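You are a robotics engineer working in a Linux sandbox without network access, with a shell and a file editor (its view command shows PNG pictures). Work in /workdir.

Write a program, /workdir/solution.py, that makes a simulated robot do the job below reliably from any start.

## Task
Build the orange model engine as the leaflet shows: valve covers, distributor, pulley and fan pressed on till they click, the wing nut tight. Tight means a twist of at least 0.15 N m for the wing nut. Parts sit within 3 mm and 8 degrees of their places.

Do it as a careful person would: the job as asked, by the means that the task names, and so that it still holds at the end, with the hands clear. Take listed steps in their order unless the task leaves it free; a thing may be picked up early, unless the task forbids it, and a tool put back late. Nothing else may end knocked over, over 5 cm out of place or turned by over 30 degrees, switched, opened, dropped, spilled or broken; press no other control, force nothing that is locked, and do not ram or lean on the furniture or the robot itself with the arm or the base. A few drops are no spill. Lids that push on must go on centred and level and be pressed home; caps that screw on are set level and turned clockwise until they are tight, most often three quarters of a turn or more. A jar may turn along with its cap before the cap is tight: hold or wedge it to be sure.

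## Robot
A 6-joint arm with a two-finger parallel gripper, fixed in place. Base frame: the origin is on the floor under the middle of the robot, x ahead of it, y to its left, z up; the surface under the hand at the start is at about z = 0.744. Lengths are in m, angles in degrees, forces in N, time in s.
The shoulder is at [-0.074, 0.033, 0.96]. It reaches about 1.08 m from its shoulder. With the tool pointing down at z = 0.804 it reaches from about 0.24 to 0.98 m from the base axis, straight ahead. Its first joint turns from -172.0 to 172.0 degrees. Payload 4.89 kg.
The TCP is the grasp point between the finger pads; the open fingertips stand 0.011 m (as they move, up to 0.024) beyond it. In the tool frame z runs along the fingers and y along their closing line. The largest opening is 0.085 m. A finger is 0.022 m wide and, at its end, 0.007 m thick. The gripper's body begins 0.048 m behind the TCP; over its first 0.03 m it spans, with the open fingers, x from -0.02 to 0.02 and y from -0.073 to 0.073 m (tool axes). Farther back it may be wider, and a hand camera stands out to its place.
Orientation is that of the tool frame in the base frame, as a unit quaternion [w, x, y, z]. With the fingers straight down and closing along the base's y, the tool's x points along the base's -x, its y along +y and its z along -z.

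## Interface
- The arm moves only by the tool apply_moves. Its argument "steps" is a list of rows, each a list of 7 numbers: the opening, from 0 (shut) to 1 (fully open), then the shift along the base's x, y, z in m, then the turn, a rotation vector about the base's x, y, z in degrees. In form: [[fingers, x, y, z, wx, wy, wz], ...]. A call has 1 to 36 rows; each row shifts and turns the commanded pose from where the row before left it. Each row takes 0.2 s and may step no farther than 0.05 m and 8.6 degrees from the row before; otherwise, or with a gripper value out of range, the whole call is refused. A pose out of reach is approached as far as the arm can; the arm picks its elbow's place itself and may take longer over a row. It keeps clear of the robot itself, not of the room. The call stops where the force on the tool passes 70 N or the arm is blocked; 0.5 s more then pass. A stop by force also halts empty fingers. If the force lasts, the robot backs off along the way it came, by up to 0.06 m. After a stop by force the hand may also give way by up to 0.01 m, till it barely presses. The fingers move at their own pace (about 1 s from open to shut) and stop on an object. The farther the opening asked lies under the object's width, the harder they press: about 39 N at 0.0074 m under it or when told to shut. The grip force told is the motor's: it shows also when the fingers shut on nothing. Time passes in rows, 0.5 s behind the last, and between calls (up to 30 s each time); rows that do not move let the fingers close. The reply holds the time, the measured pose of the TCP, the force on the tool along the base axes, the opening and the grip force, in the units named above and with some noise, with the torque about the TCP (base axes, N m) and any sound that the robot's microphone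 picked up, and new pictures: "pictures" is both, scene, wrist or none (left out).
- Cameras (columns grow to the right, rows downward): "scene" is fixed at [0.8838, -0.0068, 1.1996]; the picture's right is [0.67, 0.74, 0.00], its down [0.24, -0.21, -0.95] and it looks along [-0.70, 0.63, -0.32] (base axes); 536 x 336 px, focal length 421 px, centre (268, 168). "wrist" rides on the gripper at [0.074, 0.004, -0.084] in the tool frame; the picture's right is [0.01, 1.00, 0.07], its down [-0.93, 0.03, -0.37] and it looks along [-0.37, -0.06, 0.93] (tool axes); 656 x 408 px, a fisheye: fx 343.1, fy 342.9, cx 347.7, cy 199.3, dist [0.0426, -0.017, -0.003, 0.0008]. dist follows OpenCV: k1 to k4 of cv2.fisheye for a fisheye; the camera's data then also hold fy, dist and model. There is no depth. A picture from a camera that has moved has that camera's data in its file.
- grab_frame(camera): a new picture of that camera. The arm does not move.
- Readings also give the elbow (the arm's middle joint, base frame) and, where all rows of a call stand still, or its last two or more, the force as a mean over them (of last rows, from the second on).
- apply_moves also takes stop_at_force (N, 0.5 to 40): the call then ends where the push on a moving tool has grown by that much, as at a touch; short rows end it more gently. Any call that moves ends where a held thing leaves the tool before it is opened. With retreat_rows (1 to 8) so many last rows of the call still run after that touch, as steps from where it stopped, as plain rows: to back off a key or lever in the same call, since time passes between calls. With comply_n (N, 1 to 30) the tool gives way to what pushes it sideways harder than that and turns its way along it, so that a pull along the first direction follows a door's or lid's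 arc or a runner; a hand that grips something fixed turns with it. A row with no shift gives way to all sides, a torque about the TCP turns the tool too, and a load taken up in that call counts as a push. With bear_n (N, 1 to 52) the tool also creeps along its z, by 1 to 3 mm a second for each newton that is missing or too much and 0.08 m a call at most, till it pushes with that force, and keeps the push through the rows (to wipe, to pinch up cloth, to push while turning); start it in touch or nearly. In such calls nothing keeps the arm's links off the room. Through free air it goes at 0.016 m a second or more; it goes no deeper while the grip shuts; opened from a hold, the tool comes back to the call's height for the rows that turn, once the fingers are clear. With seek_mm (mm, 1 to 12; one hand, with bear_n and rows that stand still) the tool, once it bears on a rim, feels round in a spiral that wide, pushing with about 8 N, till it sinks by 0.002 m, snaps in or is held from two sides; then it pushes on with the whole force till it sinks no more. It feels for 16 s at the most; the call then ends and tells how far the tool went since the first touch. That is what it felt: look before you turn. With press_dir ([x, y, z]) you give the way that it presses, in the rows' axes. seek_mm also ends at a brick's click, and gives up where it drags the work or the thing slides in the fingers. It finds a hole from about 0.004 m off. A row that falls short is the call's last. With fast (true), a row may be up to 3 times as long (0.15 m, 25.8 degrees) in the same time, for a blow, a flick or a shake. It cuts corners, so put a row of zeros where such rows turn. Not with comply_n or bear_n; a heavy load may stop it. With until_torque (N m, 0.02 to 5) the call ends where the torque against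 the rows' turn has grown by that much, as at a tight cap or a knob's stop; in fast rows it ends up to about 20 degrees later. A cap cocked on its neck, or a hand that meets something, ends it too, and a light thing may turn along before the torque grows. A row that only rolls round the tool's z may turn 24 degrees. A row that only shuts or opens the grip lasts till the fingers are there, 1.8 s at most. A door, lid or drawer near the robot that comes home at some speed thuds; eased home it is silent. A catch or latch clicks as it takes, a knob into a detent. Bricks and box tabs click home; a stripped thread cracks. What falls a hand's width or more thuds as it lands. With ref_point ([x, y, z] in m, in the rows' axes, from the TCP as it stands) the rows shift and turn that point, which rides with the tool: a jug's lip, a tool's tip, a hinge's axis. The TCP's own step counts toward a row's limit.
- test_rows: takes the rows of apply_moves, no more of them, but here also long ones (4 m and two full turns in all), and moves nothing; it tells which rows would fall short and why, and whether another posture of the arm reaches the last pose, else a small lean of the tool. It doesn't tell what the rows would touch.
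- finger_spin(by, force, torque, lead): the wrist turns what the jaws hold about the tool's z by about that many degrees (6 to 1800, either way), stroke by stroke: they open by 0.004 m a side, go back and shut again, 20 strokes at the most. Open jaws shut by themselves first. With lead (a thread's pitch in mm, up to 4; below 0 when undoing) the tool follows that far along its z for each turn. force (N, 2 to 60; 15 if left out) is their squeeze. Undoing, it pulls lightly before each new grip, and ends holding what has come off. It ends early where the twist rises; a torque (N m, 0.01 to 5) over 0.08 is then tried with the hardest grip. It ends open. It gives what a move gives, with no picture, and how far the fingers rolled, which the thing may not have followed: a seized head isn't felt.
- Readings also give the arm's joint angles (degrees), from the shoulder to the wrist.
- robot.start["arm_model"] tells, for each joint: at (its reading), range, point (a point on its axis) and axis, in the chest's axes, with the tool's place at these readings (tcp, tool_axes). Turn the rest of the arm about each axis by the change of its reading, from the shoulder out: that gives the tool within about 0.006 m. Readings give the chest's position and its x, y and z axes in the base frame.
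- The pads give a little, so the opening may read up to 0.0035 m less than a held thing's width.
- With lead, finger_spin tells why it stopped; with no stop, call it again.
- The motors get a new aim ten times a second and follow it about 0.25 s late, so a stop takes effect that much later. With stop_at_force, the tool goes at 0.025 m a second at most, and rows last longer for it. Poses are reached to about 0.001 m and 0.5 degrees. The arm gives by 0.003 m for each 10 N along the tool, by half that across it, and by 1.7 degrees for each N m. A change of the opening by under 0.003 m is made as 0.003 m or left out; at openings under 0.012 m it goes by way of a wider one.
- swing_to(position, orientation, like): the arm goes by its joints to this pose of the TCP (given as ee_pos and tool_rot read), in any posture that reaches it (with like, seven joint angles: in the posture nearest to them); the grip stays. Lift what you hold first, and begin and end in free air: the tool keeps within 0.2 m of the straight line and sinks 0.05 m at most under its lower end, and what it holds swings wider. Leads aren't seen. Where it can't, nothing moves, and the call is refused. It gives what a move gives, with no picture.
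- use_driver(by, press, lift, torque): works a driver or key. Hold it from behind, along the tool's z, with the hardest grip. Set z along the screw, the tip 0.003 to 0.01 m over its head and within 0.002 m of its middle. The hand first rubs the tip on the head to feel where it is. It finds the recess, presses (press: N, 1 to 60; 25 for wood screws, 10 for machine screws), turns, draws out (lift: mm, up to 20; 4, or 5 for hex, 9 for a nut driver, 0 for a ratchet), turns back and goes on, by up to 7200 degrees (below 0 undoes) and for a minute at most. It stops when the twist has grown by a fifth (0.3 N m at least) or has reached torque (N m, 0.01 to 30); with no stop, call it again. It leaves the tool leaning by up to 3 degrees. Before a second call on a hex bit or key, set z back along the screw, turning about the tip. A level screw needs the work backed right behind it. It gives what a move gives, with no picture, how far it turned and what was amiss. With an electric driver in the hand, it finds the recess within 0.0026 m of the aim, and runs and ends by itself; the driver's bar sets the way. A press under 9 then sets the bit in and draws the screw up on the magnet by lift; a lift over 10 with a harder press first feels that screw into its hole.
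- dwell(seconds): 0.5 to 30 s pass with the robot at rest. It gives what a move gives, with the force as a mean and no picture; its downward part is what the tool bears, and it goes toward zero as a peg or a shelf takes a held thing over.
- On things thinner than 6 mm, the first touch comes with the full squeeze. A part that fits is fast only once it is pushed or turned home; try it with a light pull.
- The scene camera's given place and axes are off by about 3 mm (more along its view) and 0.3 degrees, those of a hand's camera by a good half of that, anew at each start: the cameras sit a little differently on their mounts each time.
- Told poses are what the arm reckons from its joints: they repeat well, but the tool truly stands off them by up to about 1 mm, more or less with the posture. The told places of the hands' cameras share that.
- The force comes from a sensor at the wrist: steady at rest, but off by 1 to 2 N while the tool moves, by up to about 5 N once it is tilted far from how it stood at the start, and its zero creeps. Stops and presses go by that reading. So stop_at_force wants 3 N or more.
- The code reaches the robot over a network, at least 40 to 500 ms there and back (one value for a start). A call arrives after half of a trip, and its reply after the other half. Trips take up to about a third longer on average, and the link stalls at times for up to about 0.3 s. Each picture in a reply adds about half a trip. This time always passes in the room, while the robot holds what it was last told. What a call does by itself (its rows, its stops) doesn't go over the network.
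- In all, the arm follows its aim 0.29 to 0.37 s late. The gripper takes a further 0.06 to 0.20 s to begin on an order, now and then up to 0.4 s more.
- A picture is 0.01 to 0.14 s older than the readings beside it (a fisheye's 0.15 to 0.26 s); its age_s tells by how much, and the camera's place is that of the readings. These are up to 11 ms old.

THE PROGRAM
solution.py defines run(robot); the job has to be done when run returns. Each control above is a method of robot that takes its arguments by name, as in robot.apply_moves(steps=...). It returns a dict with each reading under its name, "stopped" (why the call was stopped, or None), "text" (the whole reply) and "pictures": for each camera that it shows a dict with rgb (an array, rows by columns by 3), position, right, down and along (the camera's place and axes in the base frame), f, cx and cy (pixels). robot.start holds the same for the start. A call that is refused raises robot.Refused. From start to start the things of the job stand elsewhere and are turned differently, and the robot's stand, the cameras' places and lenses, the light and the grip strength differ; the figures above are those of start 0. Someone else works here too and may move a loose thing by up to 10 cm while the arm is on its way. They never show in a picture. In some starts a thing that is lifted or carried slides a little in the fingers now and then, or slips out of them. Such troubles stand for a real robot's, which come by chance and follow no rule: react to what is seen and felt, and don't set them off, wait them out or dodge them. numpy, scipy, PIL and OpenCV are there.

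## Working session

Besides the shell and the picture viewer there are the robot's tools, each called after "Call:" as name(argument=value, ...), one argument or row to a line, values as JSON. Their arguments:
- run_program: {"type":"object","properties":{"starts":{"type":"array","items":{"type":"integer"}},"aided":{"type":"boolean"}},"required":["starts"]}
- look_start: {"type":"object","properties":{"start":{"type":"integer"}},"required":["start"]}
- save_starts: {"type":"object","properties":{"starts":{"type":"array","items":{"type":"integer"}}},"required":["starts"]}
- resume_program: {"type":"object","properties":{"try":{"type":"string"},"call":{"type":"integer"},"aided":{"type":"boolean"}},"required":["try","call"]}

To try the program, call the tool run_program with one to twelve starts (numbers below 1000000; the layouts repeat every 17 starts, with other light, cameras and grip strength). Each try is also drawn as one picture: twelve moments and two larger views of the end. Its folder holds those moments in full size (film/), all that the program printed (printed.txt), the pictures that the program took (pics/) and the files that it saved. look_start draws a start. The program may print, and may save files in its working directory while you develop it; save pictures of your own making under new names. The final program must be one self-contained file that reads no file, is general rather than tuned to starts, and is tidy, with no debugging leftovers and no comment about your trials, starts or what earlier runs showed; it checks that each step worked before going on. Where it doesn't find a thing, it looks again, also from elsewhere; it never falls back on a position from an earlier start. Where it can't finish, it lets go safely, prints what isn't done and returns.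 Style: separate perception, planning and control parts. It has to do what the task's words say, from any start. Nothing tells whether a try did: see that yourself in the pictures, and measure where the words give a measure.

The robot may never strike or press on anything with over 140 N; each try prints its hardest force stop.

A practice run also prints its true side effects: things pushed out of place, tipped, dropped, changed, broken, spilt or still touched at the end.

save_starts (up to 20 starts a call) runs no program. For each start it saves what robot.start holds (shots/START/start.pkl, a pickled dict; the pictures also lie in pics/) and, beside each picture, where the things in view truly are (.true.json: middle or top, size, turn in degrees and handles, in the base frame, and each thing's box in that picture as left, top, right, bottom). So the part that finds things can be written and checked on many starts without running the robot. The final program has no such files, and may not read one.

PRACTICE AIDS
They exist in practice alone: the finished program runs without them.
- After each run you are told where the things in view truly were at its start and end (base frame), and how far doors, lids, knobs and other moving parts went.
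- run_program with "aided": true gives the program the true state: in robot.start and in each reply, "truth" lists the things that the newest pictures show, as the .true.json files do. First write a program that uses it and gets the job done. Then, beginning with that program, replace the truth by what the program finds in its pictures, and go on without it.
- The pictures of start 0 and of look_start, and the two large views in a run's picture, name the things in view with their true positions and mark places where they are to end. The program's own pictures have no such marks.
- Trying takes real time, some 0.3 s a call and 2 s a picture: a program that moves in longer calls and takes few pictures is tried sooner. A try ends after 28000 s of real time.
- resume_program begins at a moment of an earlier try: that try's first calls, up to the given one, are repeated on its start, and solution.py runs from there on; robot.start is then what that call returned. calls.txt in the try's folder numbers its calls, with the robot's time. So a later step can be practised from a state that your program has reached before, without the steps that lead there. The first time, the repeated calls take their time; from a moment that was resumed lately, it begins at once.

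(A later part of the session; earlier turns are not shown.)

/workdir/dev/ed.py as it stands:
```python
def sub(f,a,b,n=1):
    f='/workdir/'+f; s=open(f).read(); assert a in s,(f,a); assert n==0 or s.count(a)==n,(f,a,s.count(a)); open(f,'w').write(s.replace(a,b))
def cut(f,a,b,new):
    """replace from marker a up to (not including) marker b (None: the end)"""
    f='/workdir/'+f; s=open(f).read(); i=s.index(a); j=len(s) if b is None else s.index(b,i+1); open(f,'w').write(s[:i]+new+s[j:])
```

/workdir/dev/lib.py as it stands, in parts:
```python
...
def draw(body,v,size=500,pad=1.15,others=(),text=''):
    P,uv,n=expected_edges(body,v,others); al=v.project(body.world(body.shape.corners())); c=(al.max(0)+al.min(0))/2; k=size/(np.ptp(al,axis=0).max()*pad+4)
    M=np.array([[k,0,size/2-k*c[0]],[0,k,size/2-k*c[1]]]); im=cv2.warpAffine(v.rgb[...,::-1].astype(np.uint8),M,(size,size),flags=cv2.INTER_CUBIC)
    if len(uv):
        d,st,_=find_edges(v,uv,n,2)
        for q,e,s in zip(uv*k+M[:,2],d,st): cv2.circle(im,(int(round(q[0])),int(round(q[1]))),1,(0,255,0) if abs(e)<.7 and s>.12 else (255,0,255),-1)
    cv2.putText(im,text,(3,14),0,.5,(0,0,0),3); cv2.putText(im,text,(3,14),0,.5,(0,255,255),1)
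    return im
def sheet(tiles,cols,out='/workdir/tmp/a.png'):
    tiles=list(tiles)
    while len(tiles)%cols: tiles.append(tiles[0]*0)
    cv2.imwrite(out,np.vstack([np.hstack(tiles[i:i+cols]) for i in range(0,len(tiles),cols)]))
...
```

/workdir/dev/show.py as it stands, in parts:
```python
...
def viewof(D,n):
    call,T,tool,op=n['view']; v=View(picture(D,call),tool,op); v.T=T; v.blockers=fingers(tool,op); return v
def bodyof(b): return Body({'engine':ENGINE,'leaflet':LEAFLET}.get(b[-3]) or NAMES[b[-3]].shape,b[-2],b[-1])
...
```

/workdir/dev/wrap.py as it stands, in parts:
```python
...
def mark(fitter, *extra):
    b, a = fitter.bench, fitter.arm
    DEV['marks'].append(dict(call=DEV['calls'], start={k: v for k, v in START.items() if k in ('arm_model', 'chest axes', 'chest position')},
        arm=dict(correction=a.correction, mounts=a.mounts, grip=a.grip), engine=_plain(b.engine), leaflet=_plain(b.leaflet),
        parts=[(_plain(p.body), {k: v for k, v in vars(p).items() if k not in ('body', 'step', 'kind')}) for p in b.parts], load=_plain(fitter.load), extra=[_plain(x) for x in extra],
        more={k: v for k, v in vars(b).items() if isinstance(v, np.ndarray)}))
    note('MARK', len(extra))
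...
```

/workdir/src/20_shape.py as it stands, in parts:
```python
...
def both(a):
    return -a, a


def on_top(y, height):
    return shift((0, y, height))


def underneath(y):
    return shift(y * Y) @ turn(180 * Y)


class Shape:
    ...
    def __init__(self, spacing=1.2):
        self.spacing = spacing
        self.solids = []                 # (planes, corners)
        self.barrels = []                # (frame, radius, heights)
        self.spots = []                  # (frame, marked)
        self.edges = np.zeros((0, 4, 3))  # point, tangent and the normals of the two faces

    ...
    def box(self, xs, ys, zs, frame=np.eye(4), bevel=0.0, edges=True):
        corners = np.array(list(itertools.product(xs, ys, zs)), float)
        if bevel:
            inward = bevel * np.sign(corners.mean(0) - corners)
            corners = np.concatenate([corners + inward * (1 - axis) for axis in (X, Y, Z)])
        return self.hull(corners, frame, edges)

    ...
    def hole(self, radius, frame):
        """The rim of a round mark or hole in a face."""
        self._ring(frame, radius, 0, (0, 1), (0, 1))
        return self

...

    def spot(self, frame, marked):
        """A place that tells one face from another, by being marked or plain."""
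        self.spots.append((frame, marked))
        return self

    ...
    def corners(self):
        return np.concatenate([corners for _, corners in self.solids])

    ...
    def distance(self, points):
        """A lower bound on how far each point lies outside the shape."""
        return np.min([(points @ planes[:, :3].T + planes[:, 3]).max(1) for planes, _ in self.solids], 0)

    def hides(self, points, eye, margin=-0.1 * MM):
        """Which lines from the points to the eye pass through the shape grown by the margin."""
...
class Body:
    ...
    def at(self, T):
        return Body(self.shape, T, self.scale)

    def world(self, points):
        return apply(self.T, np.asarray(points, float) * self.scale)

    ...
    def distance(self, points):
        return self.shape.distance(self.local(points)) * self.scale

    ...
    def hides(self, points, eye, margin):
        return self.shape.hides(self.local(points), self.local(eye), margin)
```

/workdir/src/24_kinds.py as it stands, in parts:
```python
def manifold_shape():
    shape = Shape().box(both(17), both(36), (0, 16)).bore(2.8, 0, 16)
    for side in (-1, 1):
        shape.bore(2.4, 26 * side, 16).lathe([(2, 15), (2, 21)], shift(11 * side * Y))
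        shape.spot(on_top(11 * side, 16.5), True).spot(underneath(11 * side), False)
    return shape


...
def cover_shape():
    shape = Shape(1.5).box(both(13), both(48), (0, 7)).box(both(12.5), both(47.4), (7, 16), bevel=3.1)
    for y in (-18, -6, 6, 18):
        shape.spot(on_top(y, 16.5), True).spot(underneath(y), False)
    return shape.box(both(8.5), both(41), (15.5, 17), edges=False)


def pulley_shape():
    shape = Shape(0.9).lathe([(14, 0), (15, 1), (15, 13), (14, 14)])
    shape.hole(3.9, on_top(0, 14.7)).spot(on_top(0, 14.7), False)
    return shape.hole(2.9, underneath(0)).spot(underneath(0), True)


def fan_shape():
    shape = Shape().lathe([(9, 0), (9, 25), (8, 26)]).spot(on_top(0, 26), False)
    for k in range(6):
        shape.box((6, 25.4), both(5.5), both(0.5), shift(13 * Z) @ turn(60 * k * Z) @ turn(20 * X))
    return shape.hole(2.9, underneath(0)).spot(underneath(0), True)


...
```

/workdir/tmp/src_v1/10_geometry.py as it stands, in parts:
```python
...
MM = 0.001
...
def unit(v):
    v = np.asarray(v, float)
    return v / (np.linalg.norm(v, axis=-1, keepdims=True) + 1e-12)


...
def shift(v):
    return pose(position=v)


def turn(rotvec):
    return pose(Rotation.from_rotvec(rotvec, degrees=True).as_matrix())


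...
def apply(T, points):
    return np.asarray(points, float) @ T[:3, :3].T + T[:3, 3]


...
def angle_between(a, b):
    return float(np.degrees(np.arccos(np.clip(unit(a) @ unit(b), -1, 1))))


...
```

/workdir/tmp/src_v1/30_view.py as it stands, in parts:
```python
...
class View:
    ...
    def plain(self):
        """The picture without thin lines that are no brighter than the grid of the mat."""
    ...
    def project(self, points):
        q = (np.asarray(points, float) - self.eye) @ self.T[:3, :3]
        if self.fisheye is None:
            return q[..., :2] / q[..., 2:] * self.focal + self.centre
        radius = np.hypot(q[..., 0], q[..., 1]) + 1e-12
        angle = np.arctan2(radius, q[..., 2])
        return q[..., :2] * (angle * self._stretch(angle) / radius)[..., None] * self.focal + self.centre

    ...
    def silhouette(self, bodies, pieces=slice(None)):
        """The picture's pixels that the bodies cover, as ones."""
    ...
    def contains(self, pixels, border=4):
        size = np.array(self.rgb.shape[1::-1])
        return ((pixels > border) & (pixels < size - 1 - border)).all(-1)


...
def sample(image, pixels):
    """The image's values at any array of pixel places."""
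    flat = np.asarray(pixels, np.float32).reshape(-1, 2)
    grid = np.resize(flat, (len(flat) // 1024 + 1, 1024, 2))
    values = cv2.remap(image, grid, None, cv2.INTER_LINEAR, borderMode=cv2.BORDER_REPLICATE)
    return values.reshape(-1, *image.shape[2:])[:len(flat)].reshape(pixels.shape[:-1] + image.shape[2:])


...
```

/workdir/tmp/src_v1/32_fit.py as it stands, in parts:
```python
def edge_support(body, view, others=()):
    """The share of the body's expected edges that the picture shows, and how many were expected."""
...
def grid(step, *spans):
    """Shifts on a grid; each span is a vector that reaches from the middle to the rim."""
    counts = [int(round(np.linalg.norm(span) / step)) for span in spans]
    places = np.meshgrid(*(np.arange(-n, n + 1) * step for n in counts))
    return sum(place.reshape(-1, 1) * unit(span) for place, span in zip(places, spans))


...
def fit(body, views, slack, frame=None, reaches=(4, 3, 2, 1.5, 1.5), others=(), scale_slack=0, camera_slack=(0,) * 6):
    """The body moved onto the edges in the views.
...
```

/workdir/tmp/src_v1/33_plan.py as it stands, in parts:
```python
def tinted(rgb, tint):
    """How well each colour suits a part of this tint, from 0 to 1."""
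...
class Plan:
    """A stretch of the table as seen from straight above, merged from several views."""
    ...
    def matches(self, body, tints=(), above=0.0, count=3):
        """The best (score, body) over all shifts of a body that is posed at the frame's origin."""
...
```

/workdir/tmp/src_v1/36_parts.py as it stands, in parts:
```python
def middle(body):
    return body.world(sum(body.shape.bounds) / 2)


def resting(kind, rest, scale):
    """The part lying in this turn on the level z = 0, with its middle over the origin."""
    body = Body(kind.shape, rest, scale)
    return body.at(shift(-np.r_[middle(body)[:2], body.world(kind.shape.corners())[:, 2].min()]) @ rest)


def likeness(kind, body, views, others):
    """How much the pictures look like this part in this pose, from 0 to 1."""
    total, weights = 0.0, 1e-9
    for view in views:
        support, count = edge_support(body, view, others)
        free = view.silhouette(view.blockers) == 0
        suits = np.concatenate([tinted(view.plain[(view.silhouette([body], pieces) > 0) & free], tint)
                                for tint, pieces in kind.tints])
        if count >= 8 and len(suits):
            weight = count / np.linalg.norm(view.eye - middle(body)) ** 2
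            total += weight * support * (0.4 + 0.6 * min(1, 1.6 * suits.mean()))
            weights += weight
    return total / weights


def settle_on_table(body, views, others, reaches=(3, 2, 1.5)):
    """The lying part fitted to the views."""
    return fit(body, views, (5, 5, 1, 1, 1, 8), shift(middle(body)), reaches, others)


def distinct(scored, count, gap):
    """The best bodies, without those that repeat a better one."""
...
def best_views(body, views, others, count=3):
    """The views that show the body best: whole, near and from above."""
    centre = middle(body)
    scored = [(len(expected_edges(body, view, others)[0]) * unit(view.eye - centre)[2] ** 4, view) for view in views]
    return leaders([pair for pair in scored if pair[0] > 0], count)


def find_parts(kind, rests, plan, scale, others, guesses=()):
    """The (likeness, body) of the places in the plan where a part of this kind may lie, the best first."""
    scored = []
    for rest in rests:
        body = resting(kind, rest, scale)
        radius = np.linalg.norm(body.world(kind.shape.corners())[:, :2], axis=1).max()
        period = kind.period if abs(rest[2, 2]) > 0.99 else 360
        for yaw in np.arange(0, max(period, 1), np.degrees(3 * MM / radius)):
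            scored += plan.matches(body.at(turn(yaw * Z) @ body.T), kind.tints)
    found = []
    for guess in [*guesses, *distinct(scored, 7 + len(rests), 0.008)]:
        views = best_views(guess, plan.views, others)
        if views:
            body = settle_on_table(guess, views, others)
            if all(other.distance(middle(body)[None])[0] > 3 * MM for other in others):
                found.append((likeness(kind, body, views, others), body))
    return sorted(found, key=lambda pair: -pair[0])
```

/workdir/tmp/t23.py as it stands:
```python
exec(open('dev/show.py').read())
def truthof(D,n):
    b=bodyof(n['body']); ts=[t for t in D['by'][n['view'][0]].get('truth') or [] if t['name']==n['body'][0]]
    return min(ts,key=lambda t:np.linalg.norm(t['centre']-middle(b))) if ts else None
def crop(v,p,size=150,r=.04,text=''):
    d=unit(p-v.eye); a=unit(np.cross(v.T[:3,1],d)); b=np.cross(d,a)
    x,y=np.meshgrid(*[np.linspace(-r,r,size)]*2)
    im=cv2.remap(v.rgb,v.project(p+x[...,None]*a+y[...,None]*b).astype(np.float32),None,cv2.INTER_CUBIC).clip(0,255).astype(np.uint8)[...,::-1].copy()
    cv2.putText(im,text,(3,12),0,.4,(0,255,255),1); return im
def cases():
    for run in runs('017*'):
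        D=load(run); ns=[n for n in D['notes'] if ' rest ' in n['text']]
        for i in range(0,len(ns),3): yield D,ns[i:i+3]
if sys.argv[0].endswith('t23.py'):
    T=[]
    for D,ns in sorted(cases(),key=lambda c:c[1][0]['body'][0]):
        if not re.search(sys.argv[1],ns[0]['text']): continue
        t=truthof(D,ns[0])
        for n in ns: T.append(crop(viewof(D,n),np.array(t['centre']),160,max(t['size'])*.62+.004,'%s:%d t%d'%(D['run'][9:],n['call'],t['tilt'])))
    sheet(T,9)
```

View /workdir/tmp/a.png

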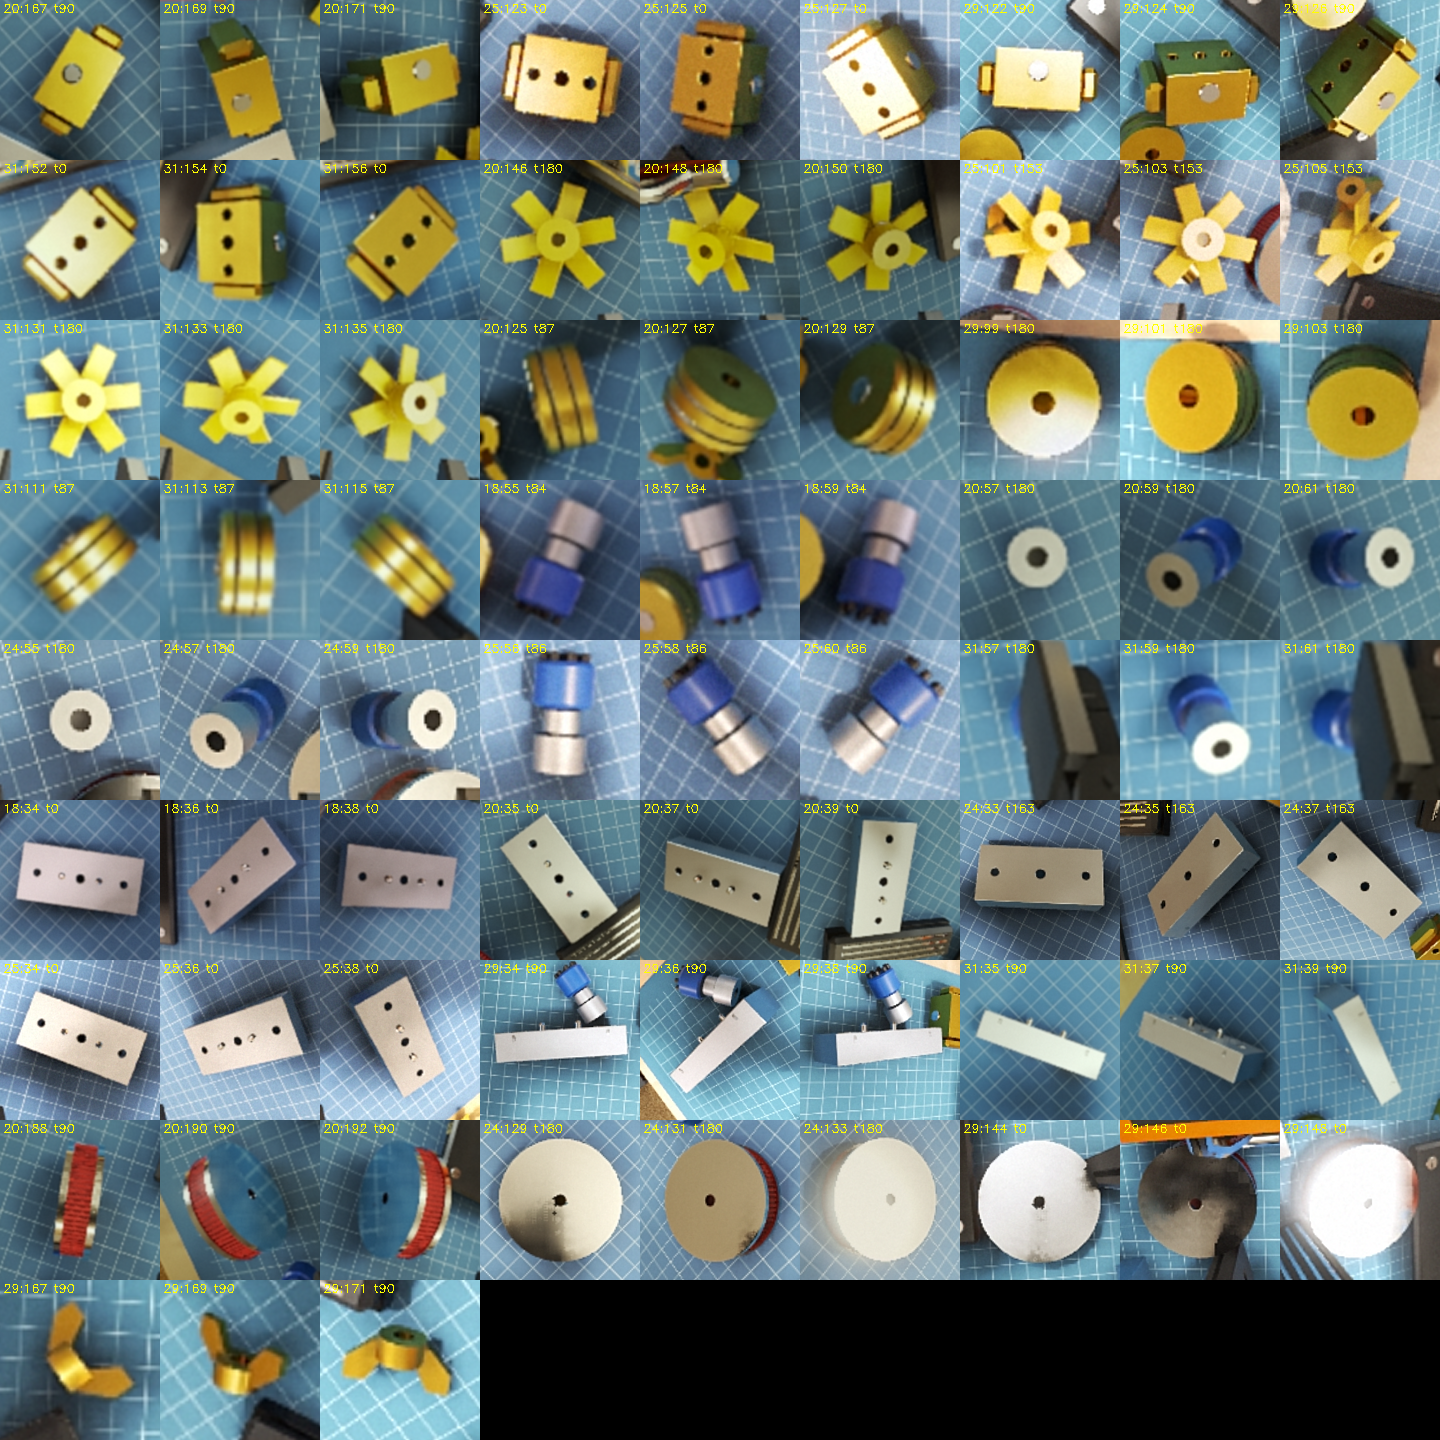

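```bash
cd /workdir && python tmp/t23.py 'cover' && cat dev/slips.py && python dev/slips.py '01[0-6]*'
```

```text
exec(open('/workdir/dev/show.py').read())
for run in runs(sys.argv[1]):
    D=load(run); L=D['log']; 
    if not D['marks']: continue
    E=bodyof(D['marks'][0]['engine']); loc=lambda p: np.round(apply(inverse(E.T),p)*1e3).astype(int)
    for i,e in enumerate(L):
        if e.get('stopped') and 'left the tool' in e['stopped']:
            n=[n for n in D['notes'] if n['call']<e['call'] and n['body'] and n['body'][0]!='engine'][-1]; name=n['body'][0]
            g=[x for x in L[:i] if x['grasp_force']<5][-1]
            after=[t for x in L[i+1:] if x.get('pictures') for t in x.get('truth') or [] if t['name']==name][:2]
            print(run,e['call'],name,e['stopped'][11:17],'of',len(e['kw']['steps']),'dt %.1f'%(e['t']-g['t']),'from',loc(g['ee_pos']),'at',loc(e['ee_pos']),e.get('heard'),L[i+1].get('heard') if i+1<len(L) else '','->',[(loc(t['centre']),t['tilt']) for t in after[:1+('cover' in name)]])
010_start12 81 finned valve cover row 4: of 4 dt 3.5 from [-161 -112   26] at [-161 -112   62] None  -> []
014_start15 26 intake manifold row 4: of 23 dt 6.9 from [-218 -151   30] at [-218 -152  175] None None -> [(array([-218, -151,   11]), 0)]
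014_start15 206 carburetor row 13 of 21 dt 8.6 from [102 -12  25] at [154 -73  64] None None -> [(array([145, -69,  11]), 0)]
014_start15 236 round air cleaner row 13 of 18 dt 8.6 from [175  41  22] at [ 57  18 236] thud None -> [(array([109,  33,   8]), 0)]
014_start15 263 round air cleaner row 6: of 25 dt 7.9 from [109  34  24] at [121  32 238] thud None -> [(array([112,  28,   8]), 180)]
014_start15 273 round air cleaner row 4: of 4 dt 3.7 from [111  28  24] at [111  29  60] None None -> [(array([121,  27,   8]), 180)]
014_start8 26 intake manifold row 5: of 25 dt 6.2 from [-149  -85   31] at [-149  -86  207] None None -> [(array([-157, -110,   16]), 90)]
```

View /workdir/tmp/a.png

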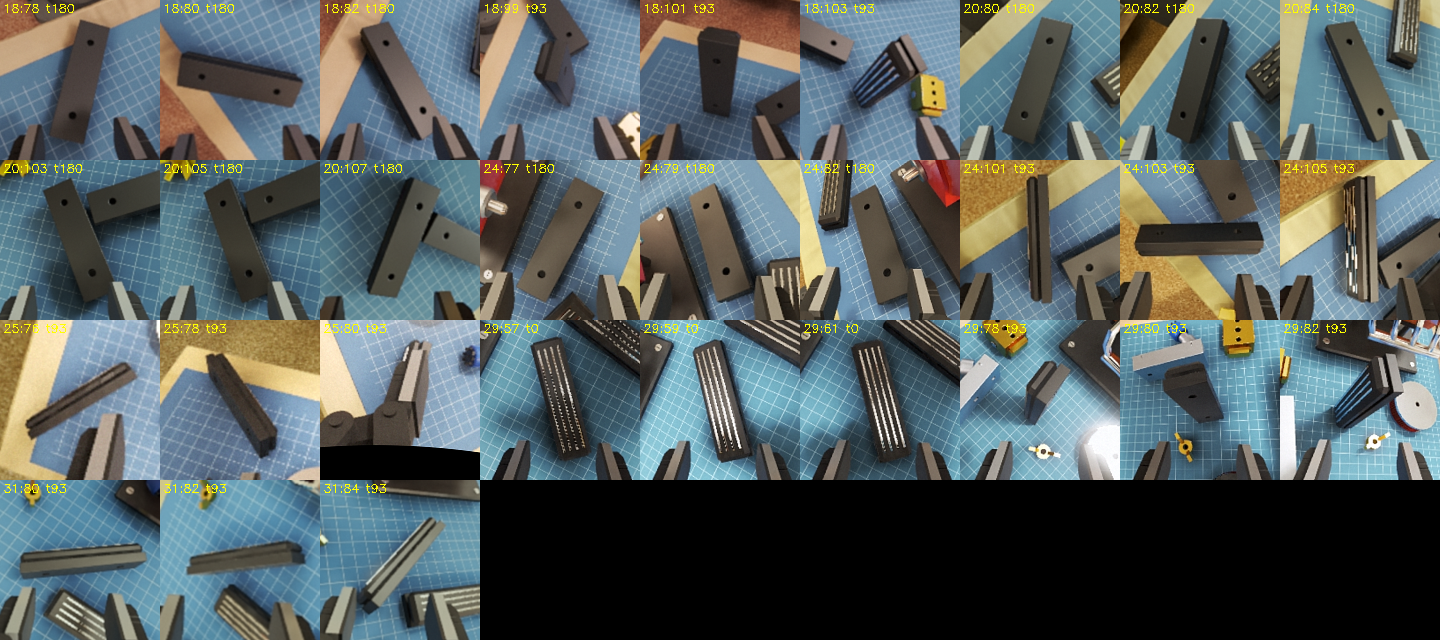

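```bash
cd /workdir && cat > tmp/e.py <<'E'
exec(open('dev/ed.py').read())
cut('src/36_parts.py','def likeness(','def settle_on_table','''def markings(body, view, others):
    """For each telling place of the part that the view shows: how squarely, and how well it suits, from -1 to 1."""
    disc = grid(0.7, 3.5 * X, 3.5 * Y)
    disc = disc[np.linalg.norm(disc, axis=1) < 3.55]
    for frame, radius, marked in body.shape.spots:
        points = body.world(apply(frame, disc * radius / 3.5) * MM)
        line, pixels = unit(view.eye - points.mean(0)), view.project(points)
        facing = line @ body.T[:3, :3] @ frame[:3, 2]
        if facing > 0.3 and view.contains(pixels).all() and not any(
                other.hides(points + 4 * MM * line, view.eye, 0).any() for other in [*view.blockers, *others]):
            grey = sample(view.rgb, pixels).mean(-1)
            contrast = grey.std() / (grey.mean() + 40)
            yield facing, np.clip(np.log2(contrast / 0.05 + 1e-3), -1, 1) * (1 if marked else -1), contrast


def likeness(kind, body, views, others):
    """How much the pictures look like this part in this pose, from 0 to 1."""
    total, weights, marks = 0.0, 1e-9, []
    for view in views:
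        support, count = edge_support(body, view, others)
        free = view.silhouette(view.blockers) == 0
        suits = np.concatenate([tinted(view.plain[(view.silhouette([body], pieces) > 0) & free], tint)
                                for tint, pieces in kind.tints])
        if count >= 8 and len(suits):
            weight = count / np.linalg.norm(view.eye - middle(body)) ** 2
            total += weight * support * (0.4 + 0.6 * min(1, 1.6 * suits.mean()))
            weights += weight
            marks += markings(body, view, others)
    amiss = sum(facing * (1 - suits) / 2 for facing, suits, _ in marks) / (sum(mark[0] for mark in marks) + 0.1)
    return total / weights * (1 - 0.25 * amiss)


''')
cut('src/36_parts.py','def find_parts(',None,'''def find_parts(kind, rests, plan, scale, others, guesses=(), count=4):
    """The (likeness, body) of the places in the plan where a part of this kind may lie, the best first."""
    guesses, found = list(guesses), []
    for rest in rests:
        body = resting(kind, rest, scale)
        radius = np.linalg.norm(body.world(kind.shape.corners())[:, :2], axis=1).max()
        period = kind.period if abs(rest[2, 2]) > 0.99 else 360
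        yaws = np.arange(0, max(period, 1), np.degrees(3 * MM / radius))
        guesses += distinct([match for yaw in yaws for match in plan.matches(body.at(turn(yaw * Z) @ body.T), kind.tints)],
                            count, 0.008)
    for guess in guesses:
        views = best_views(guess, plan.views, others)
        if views:
            body = settle_on_table(guess, views, others)
            if all(other.distance(middle(body)[None])[0] > 3 * MM for other in others):
                found.append((likeness(kind, body, views, others), body))
    return sorted(found, key=lambda pair: -pair[0])


def recognise(kind, plan, scale, others, guess):
    """The (likeness, body) of the part in close views, however it lies or leans."""
    found = find_parts(kind, kind.rests, plan, scale, others, [guess])
    for body in distinct(found, 3, 0.008):
        body = fit(body, plan.views, (5, 5, 5, 15, 15, 10), shift(middle(body)), (7, 6, 5, 4, 3, 2, 1.5), others)
        found.append((0.85 * likeness(kind, body, plan.views, others), body))
    return sorted(found, key=lambda pair: -pair[0])
''')
sub('src/20_shape.py','''    def spot(self, frame, marked):
        """A place that tells one face from another, by being marked or plain."""
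        self.spots.append((frame, marked))''','''    def spot(self, frame, radius, marked):
        """A place that tells one face from another, by being marked or plain."""
        self.spots.append((frame, radius, marked))''')
sub('src/20_shape.py','# (frame, marked)','# (frame, radius, marked)')
f='src/24_kinds.py'
sub(f,"shape.spot(on_top(11 * side, 16.5), True).spot(underneath(11 * side), False)","shape.spot(on_top(11 * side, 18), 3, True).spot(underneath(11 * side), 3, False)")
sub(f,"shape.spot(on_top(y, 16.5), True).spot(underneath(y), False)","shape.spot(on_top(y, 16.5), 5, True).spot(underneath(y), 5, False)")
sub(f,"    return shape.box(both(8.5), both(41)","    shape.hole(2.8, underneath(-30)).hole(2.8, underneath(30))\n    return shape.box(both(8.5), both(41)")
sub(f,".spot(on_top(0, 14.7), False)",".spot(on_top(0, 14.7), 2.8, False)")
sub(f,".spot(underneath(0), True)",".spot(underneath(0), 4, True)",2)
sub(f,".spot(on_top(0, 26), False)",".spot(on_top(0, 26), 4, False)")
E
python tmp/e.py; cat > tmp/t24.py <<'E'
exec(open('tmp/t23.py').read())
CENTRE = {'intake manifold':10.25,'distributor':17,'finned valve cover':8,'crank pulley':7,'cooling fan':13,'carburetor':11,'round air cleaner':8.5,'wing nut':7.4}
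T=[]
for D,ns in sorted(cases(),key=lambda c:c[1][0]['body'][0]):
    if not re.search(sys.argv[1],D['run'][9:]+':'+ns[0]['text']): continue
    t=truthof(D,ns[0]); name=t['name']; kind=NAMES[name]; m=[m for m in D['marks'] if m['call']<=ns[0]['call']][-1]
    E=bodyof(m['engine']); L=bodyof(m['leaflet']); vs=[viewof(D,n) for n in ns]; c=np.array(t['centre'])
    k=len([x for x in D['marks'] if x['call']<=ns[0]['call']])
    others=[E]+[bodyof(b) for (b,_),(b0,_) in zip(m['parts'],D['marks'][0]['parts']) if b and b0 and b[1]!=name and np.allclose(b[2],b0[2])]
    t0=time.time(); F=shift((*c[:2],E.T[2,3]))
    plan=Plan(vs,F,both(.08),both(.08),others,[L]); g=resting(kind,kind.rests[0],E.scale)
    found=recognise(kind,plan,E.scale,others,g.at(F@g.T))
    til=lambda b: round(angle_between(b.T[:3,2],Z))
    s,b=found[0]; alt=[(s2,b2) for s2,b2 in found if angle_between(b.T[:3,2],b2.T[:3,2])>25][0]
    mk=lambda b:[round(float(x[2]),2) for v in vs for x in markings(b,v,others)][:6]
    print(D['run'][9:],ns[0]['call'],name[-8:],t['tilt'],'->',til(b),'%.2f'%s,np.round((b.world(CENTRE[name]*MM*Z)-c)*1e3),mk(b),'| alt',til(alt[1]),'%.2f'%alt[0],mk(alt[1]),'%.0fs'%(time.time()-t0))
    T+=[draw(b,v,200,1.2,others,'%s:%d'%(D['run'][9:],n['call'])) for v,n in zip(vs,ns)]
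sheet(T[:54],9 if len(T)>12 else 6)
E
python tmp/t24.py .
```

```text
20 167 rburetor 90 -> 88 0.59 [-0. -0. -0.] [] | alt 92 0.50 [] 3s
25 123 rburetor 0 -> 1 0.59 [ 0. -1. -0.] [] | alt 179 0.57 [] 3s
29 122 rburetor 90 -> 90 0.59 [-1. -0. -1.] [] | alt 91 0.54 [] 4s
31 152 rburetor 0 -> 1 0.62 [-1.  0. -0.] [] | alt 179 0.58 [] 3s
20 146 ling fan 180 -> 180 0.87 [ 0. -1.  0.] [0.28, 0.41] | alt 0 0.61 [0.28, 0.41] 4s
25 101 ling fan 153 -> 153 0.65 [-0.  0.  0.] [0.3, 0.12, 0.26] | alt 27 0.45 [0.3, 0.12, 0.27] 4s
31 131 ling fan 180 -> 180 0.84 [0. 1. 2.] [0.28, 0.26, 0.37] | alt 0 0.58 [0.28, 0.26, 0.37] 4s
20 125 k pulley 87 -> 89 0.52 [-0. -0.  0.] [0.17, 0.13] | alt 90 0.51 [0.18, 0.17] 1s
29 99 k pulley 180 -> 90 0.10 [-33. -79.   8.] [0.03, 0.05] | alt 104 0.09 [0.02, 0.0] 2s
31 111 k pulley 87 -> 89 0.47 [0. 1. 2.] [] | alt 91 0.43 [] 1s
18 55 tributor 84 -> 86 0.50 [-0. -0. -0.] [] | alt 180 0.14 [] 2s
20 57 tributor 180 -> 180 0.63 [ 0. -1.  1.] [] | alt 0 0.20 [] 2s
24 55 tributor 180 -> 180 0.60 [-0.  0.  1.] [] | alt 1 0.21 [] 2s
25 56 tributor 86 -> 87 0.49 [-1. -1. -1.] [] | alt 87 0.17 [] 2s
31 57 tributor 180 -> 180 0.68 [-0.  2.  2.] [] | alt 1 0.23 [] 2s
18 78 ve cover 180 -> 179 0.81 [-0.  0. -1.] [0.01, 0.01, 0.01, 0.01, 0.01, 0.01] | alt 89 0.21 [0.01, 0.01, 0.01, 0.01, 0.11, 0.08] 6s
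18 99 ve cover 93 -> 179 0.76 [-79.  14. -39.] [0.01, 0.01, 0.01, 0.01, 0.01, 0.01] | alt 93 0.51 [0.01, 0.01, 0.01, 0.01, 0.23, 0.3] 6s
20 80 ve cover 180 -> 179 0.65 [-0. -0.  1.] [0.02, 0.01, 0.01, 0.01, 0.01, 0.01] | alt 1 0.30 [0.26, 0.24, 0.26, 0.25, 0.22, 0.22] 5s
20 103 ve cover 180 -> 178 0.72 [-51. -37.   1.] [0.01, 0.01, 0.02, 0.01, 0.01, 0.01] | alt 1 0.28 [0.01, 0.01, 0.02, 0.01, 0.01, 0.01] 5s
24 77 ve cover 180 -> 179 0.65 [ 0.  0. -0.] [0.03, 0.01, 0.01, 0.01, 0.02, 0.01] | alt 1 0.27 [0.03, 0.01, 0.01, 0.01, 0.02, 0.01] 6s
24 101 ve cover 93 -> 92 0.60 [-0. -1. -0.] [0.02, 0.02, 0.02, 0.02, 0.31, 0.32] | alt 180 0.51 [0.03, 0.01, 0.01, 0.01, 0.02, 0.01] 6s
25 76 ve cover 93 -> 92 0.54 [ 0.  0. -0.] [] | alt 180 0.24 [0.01, 0.01, 0.01, 0.01, 0.17, 0.15] 5s
29 57 ve cover 0 -> 0 0.56 [-0. -1. -0.] [0.25, 0.38, 0.4, 0.35, 0.29, 0.28] | alt 178 0.36 [0.32, 0.27, 0.31, 0.35, 0.37, 0.36] 6s
29 78 ve cover 93 -> 93 0.50 [-0. -0. -1.] [0.01, 0.02, 0.31, 0.31, 0.32, 0.35] | alt 180 0.17 [0.04, 0.04, 0.03, 0.03, 0.26, 0.28] 6s
31 80 ve cover 93 -> 1 0.53 [34. 47. -4.] [0.24, 0.16, 0.17, 0.15, 0.15] | alt 92 0.38 [] 5s
18 34 manifold 0 -> 1 0.77 [-0. -1. -1.] [0.07, 0.2, 0.2, 0.1, 0.16, 0.2] | alt 179 0.63 [0.07, 0.2, 0.19, 0.1, 0.16, 0.2] 6s
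20 35 manifold 0 -> 1 0.77 [ 0. -1. -1.] [0.13, 0.24, 0.25, 0.23, 0.18, 0.18] | alt 179 0.60 [0.13, 0.24, 0.23, 0.23, 0.18, 0.2] 6s
24 33 manifold 163 -> 163 0.59 [-0. -0. -0.] [0.01, 0.0, 0.01, 0.01, 0.01, 0.0] | alt 17 0.40 [0.01, 0.0, 0.0, 0.01, 0.01, 0.01] 7s
25 34 manifold 0 -> 0 0.68 [-0. -1. -1.] [0.23, 0.23, 0.21, 0.18, 0.19, 0.2] | alt 179 0.54 [0.23, 0.23, 0.23, 0.18, 0.19, 0.2] 6s
29 34 manifold 90 -> 90 0.83 [-1.  0. -1.] [] | alt 90 0.81 [] 7s
31 35 manifold 90 -> 90 0.58 [-1.  1.  0.] [] | alt 90 0.57 [] 6s
20 188  cleaner 90 -> 90 0.19 [ 0. -0.  1.] [] | alt 90 0.19 [] 2s
24 129  cleaner 180 -> 1 0.55 [0. 0. 0.] [] | alt 91 0.06 [] 2s
29 144  cleaner 0 -> 1 0.76 [-1. -1. -1.] [] | alt 88 0.12 [] 2s
29 167 wing nut 90 -> 89 0.55 [-0. -0. -0.] [] | alt 125 0.27 [] 2s
```

```bash
cd /workdir && cat tmp/t13.py; echo ------; cat tmp/t14.py; echo -----; cat tmp/t15.py; grep -h stock runs/01[47]*/notes.txt | awk '$1<30' | sed 's/ err.*//; s/^[0-9]* stock //' | sort | awk -F'[' '{a[$1]=a[$1] " " $2} END {for (k in a) print k, a[k]}' | sed 's/0\././g; s/, /\//g; s/\]//g'
```

```text
exec(open('dev/lib.py').read())
from multiprocessing import Pool
C=pickle.load(open('tmp/calib.pkl','rb'))
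def one(d):
    c=C[d]; E=Body(ENGINE,c['T'],c['s']); kin=Kinematics(c['start']); W=wrist_shape(c['mount'])
    lf=[t for t in c['truth'] if 'leaflet' in t['name']][0]; lx=apply(inverse(E.T),lf['centre'])[0]+.215
    loose=[(NAMES[n],Body(NAMES[n].shape,T,c['s'])) for n,T in c['parts']]; fixed=[E,Body(LEAFLET,E.T@shift(c['leaf']*Y+lx*X))]
    out=d[14:]; t0=time.time()
    for st in STEPS:
        i=[k is st.kind for k,_ in loose].index(True); b=loose.pop(i)[1]
        seat=E.T@pose(st.seat[:3,:3],st.seat[:3,3]*MM*E.scale)
        sp=Space(kin,W,E.T[2,3],fixed+[x for _,x in loose])
        tr=plan_mounting(sp,st,b,seat); fixed.append(b.at(seat)); pre=''
        if not tr or tr.source.cost>1.6:
            t1=time.time(); spot=free_spots(sp,apply(E.T,grid(.02,.2*X,.04*Y)-.08*Y))[0]
            tl=plan_laying(sp,st.kind,b,st.kind.rests[0],spot)
            pre='(direct %s; lay %s %.0fs)'%(tr and round(tr.source.cost,1), 'NONE!!!!!' if not tl else 'w%.0f lean %.0f tilt %.0f c%.1f room %.1f'%(tl.width*1e3,angle_between(-tl.source.tool[:3,2],Z),np.degrees(tl.source.tool[2,1]),tl.source.cost,1e3*sp.room_along([tl.source.tool],tl.source.opening)),time.time()-t1)
            if tl: tr=plan_mounting(sp,st,b.at(tl.target.part),seat)
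        if pre: out+='\n    %s '%st.kind.name.split()[-1][:3]+pre+('%3.0f %.1f+%.1f'%(np.degrees(np.arctan2(tr.hold[0,2],-tr.hold[2,2])),tr.source.cost,tr.target.cost) if tr else 'NONE!!!!!!!')
    return out+' %.0fs'%(time.time()-t0)
with Pool(2) as p:
    for o in p.imap(one,[d for d in C if len(sys.argv)<2 or d[14:] in sys.argv[1:]]): print(o,flush=True)
------
exec(open('dev/lib.py').read())
C=pickle.load(open('tmp/calib.pkl','rb')); T=[]
for d,c in C.items():
    E=Body(ENGINE,c['T'],c['s']); im=np.full((260,480,3),255,np.uint8); k=650
    px=lambda P: np.round(apply(inverse(E.T),P)[...,:2]*[k,-k]+[290,120]).astype(np.int32)
    def dr(b,col):
        for i,(_,cs) in enumerate(b.shape.solids): cv2.polylines(im,[cv2.convexHull(px(b.world(cs)))],True,(255,0,0) if b.shape is DISTRIBUTOR.shape and i>1 else col,1)
    dr(E,(0,120,255))
    for n,P in c['parts']: dr(Body(NAMES[n].shape,P,c['s']),(0,0,0))
    for t in c['truth']:
        if t['name']=='boxed car': s=np.array(t['size'])*500; dr(Body(Shape().box(both(s[0]),both(s[1]),both(s[2])),shift(t['centre'])@turn(t['yaw']*Z)),(255,0,255))
    y=int(120-c['leaf']*k); cv2.line(im,(150,y),(430,y),(0,160,0))
    r=px(np.zeros(3)); cv2.line(im,(290,120),tuple(map(int,r)),(200,200,200))
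    cv2.putText(im,d[14:]+' r%.2f s%.2f'%(np.linalg.norm(E.T[:2,3]),c['s']),(3,14),0,.5,(0,0,0)); cv2.rectangle(im,(0,0),(479,259),0); T.append(im)
sheet(T,4)
-----
exec(open('dev/lib.py').read())
C=pickle.load(open('tmp/calib.pkl','rb'))
def setup(k,kind,built=True):
    c=[c for d,c in C.items() if d[14:]==str(k)][0]
    E=Body(ENGINE,c['T'],c['s']); kin=Kinematics(c['start']); W=wrist_shape(c['mount'])
    lf=[t for t in c['truth'] if 'leaflet' in t['name']][0]; lx=apply(inverse(E.T),lf['centre'])[0]+.215
    loose=[(NAMES[n],Body(NAMES[n].shape,T,c['s'])) for n,T in c['parts']]; fixed=[E,Body(LEAFLET,E.T@shift(c['leaf']*Y+lx*X))]
    for st in STEPS:
        if not built and st.kind is not kind: continue
        i=[k is st.kind for k,_ in loose].index(True); b=loose.pop(i)[1]
        if st.kind is kind: return E,Space(kin,W,E.T[2,3],fixed+[x for _,x in loose]),b
        fixed.append(b.at(E.T@pose(st.seat[:3,:3],st.seat[:3,3]*MM*E.scale)))
if __name__=='__main__':
  for k,kind,built in((11,NUT,True),(2,NUT,True),(2,NUT,False),(4,PULLEY,True),(4,PULLEY,False)):
    E,sp,b=setup(k,kind,built); res=[]; print(k,built,apply(inverse(E.T),b.T[:3,3]))
    for pinch in kind.pinches+kind.spares:
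        for lean in range(-54,55,6):
            for tilt in (0,4,-4,8,-8,12,-12):
                R=(pinch.frame@turn((180+lean)*Y)@turn(tilt*X))[:3,:3]; h=hold_for(b,pinch,R,[table_floor(b,b.T)])
                if h is None: continue
                for T in alike(kind,b.T,pinch):
                    tool=T@inverse(h); op=pinch.width*b.scale*MM+.006
                    g=[min(gap(p,t) for t in sp.things) for p in fingers(tool,op)+[Body(sp.wrist,tool)]]
                    res.append((min(g),pinch.width,lean,tilt,tool,np.round(np.array(g)*1e3)))
    res.sort(key=lambda r:-r[0])
    for r in res[:5]: print('  ',r[1:4],r[5],'camdir %.0f'%heading((inverse(E.T)@r[4])[:3,0]),sp.kinematics.solve(r[4],strict=False), sp.room_along([r[4]],r[1]*MM+.008))
intake manifold   .66/.35 .66/.38 .69/.4 .73/.41 .76/.39 .79/.44 .79/.46 .82/.4 .85/.42 .86/.42 .86/.44 .86/.47
fan   .46/.13 .71/.18 .75/.13 .75/.14 .75/.16 .77/.16 .77/.17 .78/.16 .79/.17 .8/.14 .8/.15 .84/.15
air cleaner   .74/.15 .76/.16 .85/.14 .85/.14 .88/.15 .89/.18 .91/.15 .91/.15 .92/.17 .93/.15 .95/.14 .97/.19
pulley   .63/.18 .65/.12 .65/.15 .66/.11 .67/.18 .69/.11 .69/.18 .73/.18 .75/.19 .86/.18 .87/.2 .88/.17
carburetor   .57/.16 .57/.16 .6/.15 .6/.18 .62/.18 .64/.25 .66/.15 .66/.16 .67/.14 .67/.19 .69/.17 .69/.18
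wing nut   .41/.16 .48/.16 .49/.14 .52/.22 .54/.18 .6/.16 .63/.14 .63/.14 .63/.22 .69/.13 .69/.18 .73/.17
distributor   .41/.17 .45/.24 .46/.26 .49/.27 .49/.3 .51/.2 .54/.3 .55/.26 .57/.18 .58/.24 .59/.22 .59/.24
valve cover   .62/.43 .62/.62 .66/.45 .66/.6 .68/.44 .68/.49 .7/.68 .71/.66 .73/.68 .74/.57 .74/.66 .76/.48 .77/.49 .78/.52 .78/.58 .78/.76 .79/.51 .8/.78 .8/.79 .82/.74 .83/.51 .83/.78 .84/.77 .87/.83
```

```bash
cd /workdir && timeout 500 python tmp/t13.py 2 4 7 10 11 13; python tmp/t14.py; ls runs/007_start4/pics | head -40 | tr '\n' ' '
```

```text
2
    cov (direct None; lay w28 lean 0 tilt 0 c0.2 room 4.9 2s) -0 0.0+2.3
    nut (direct None; lay w32 lean 11 tilt 11 c2.0 room 1.8 3s) -0 0.1+2.2 11s
4
    man (direct 2.3; lay w37 lean 0 tilt 0 c0.5 room 4.0 4s) -0 0.2+1.7
    dis (direct 2.0; lay w20 lean 3 tilt -0 c0.6 room 4.7 1s) 60 0.1+1.2
    pul (direct None; lay NONE!!!!! 4s)NONE!!!!!!! 15s
7
    pul (direct 2.4; lay w32 lean 18 tilt 0 c0.2 room 6.5 5s) 45 0.3+1.8 9s
10
    man (direct 2.8; lay w33 lean 12 tilt 0 c0.0 room 8.0 2s) -0 0.0+1.7
    dis (direct None; lay w18 lean 52 tilt -7 c2.1 room 4.4 11s) 60 0.2+1.5
    cov (direct None; lay w25 lean 0 tilt 0 c0.5 room 11.4 0s) -0 0.0+2.6 21s
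11
    dis (direct None; lay w20 lean 11 tilt 11 c0.3 room 7.3 16s)-60 0.5+0.9
    nut (direct None; lay w32 lean 6 tilt 0 c1.8 room 1.4 9s) -0 0.1+2.3 29s
13
    dis (direct None; lay w16 lean 27 tilt 0 c1.1 room 4.7 26s) 60 0.1+1.7
    pul (direct None; lay w28 lean 24 tilt 0 c0.5 room 6.2 2s) 45 0.3+2.0 37s
000_scene.json 000_scene.png 000_wrist.json 000_wrist.png 002_wrist.json 002_wrist.png 005_wrist.json 005_wrist.png 007_wrist.json 007_wrist.png 010_wrist.json 010_wrist.png 013_wrist.json 013_wrist.png 015_wrist.json 015_wrist.png 018_wrist.json 018_wrist.png 021_wrist.json 021_wrist.png 023_wrist.json 023_wrist.png 024_wrist.json 024_wrist.png 
```

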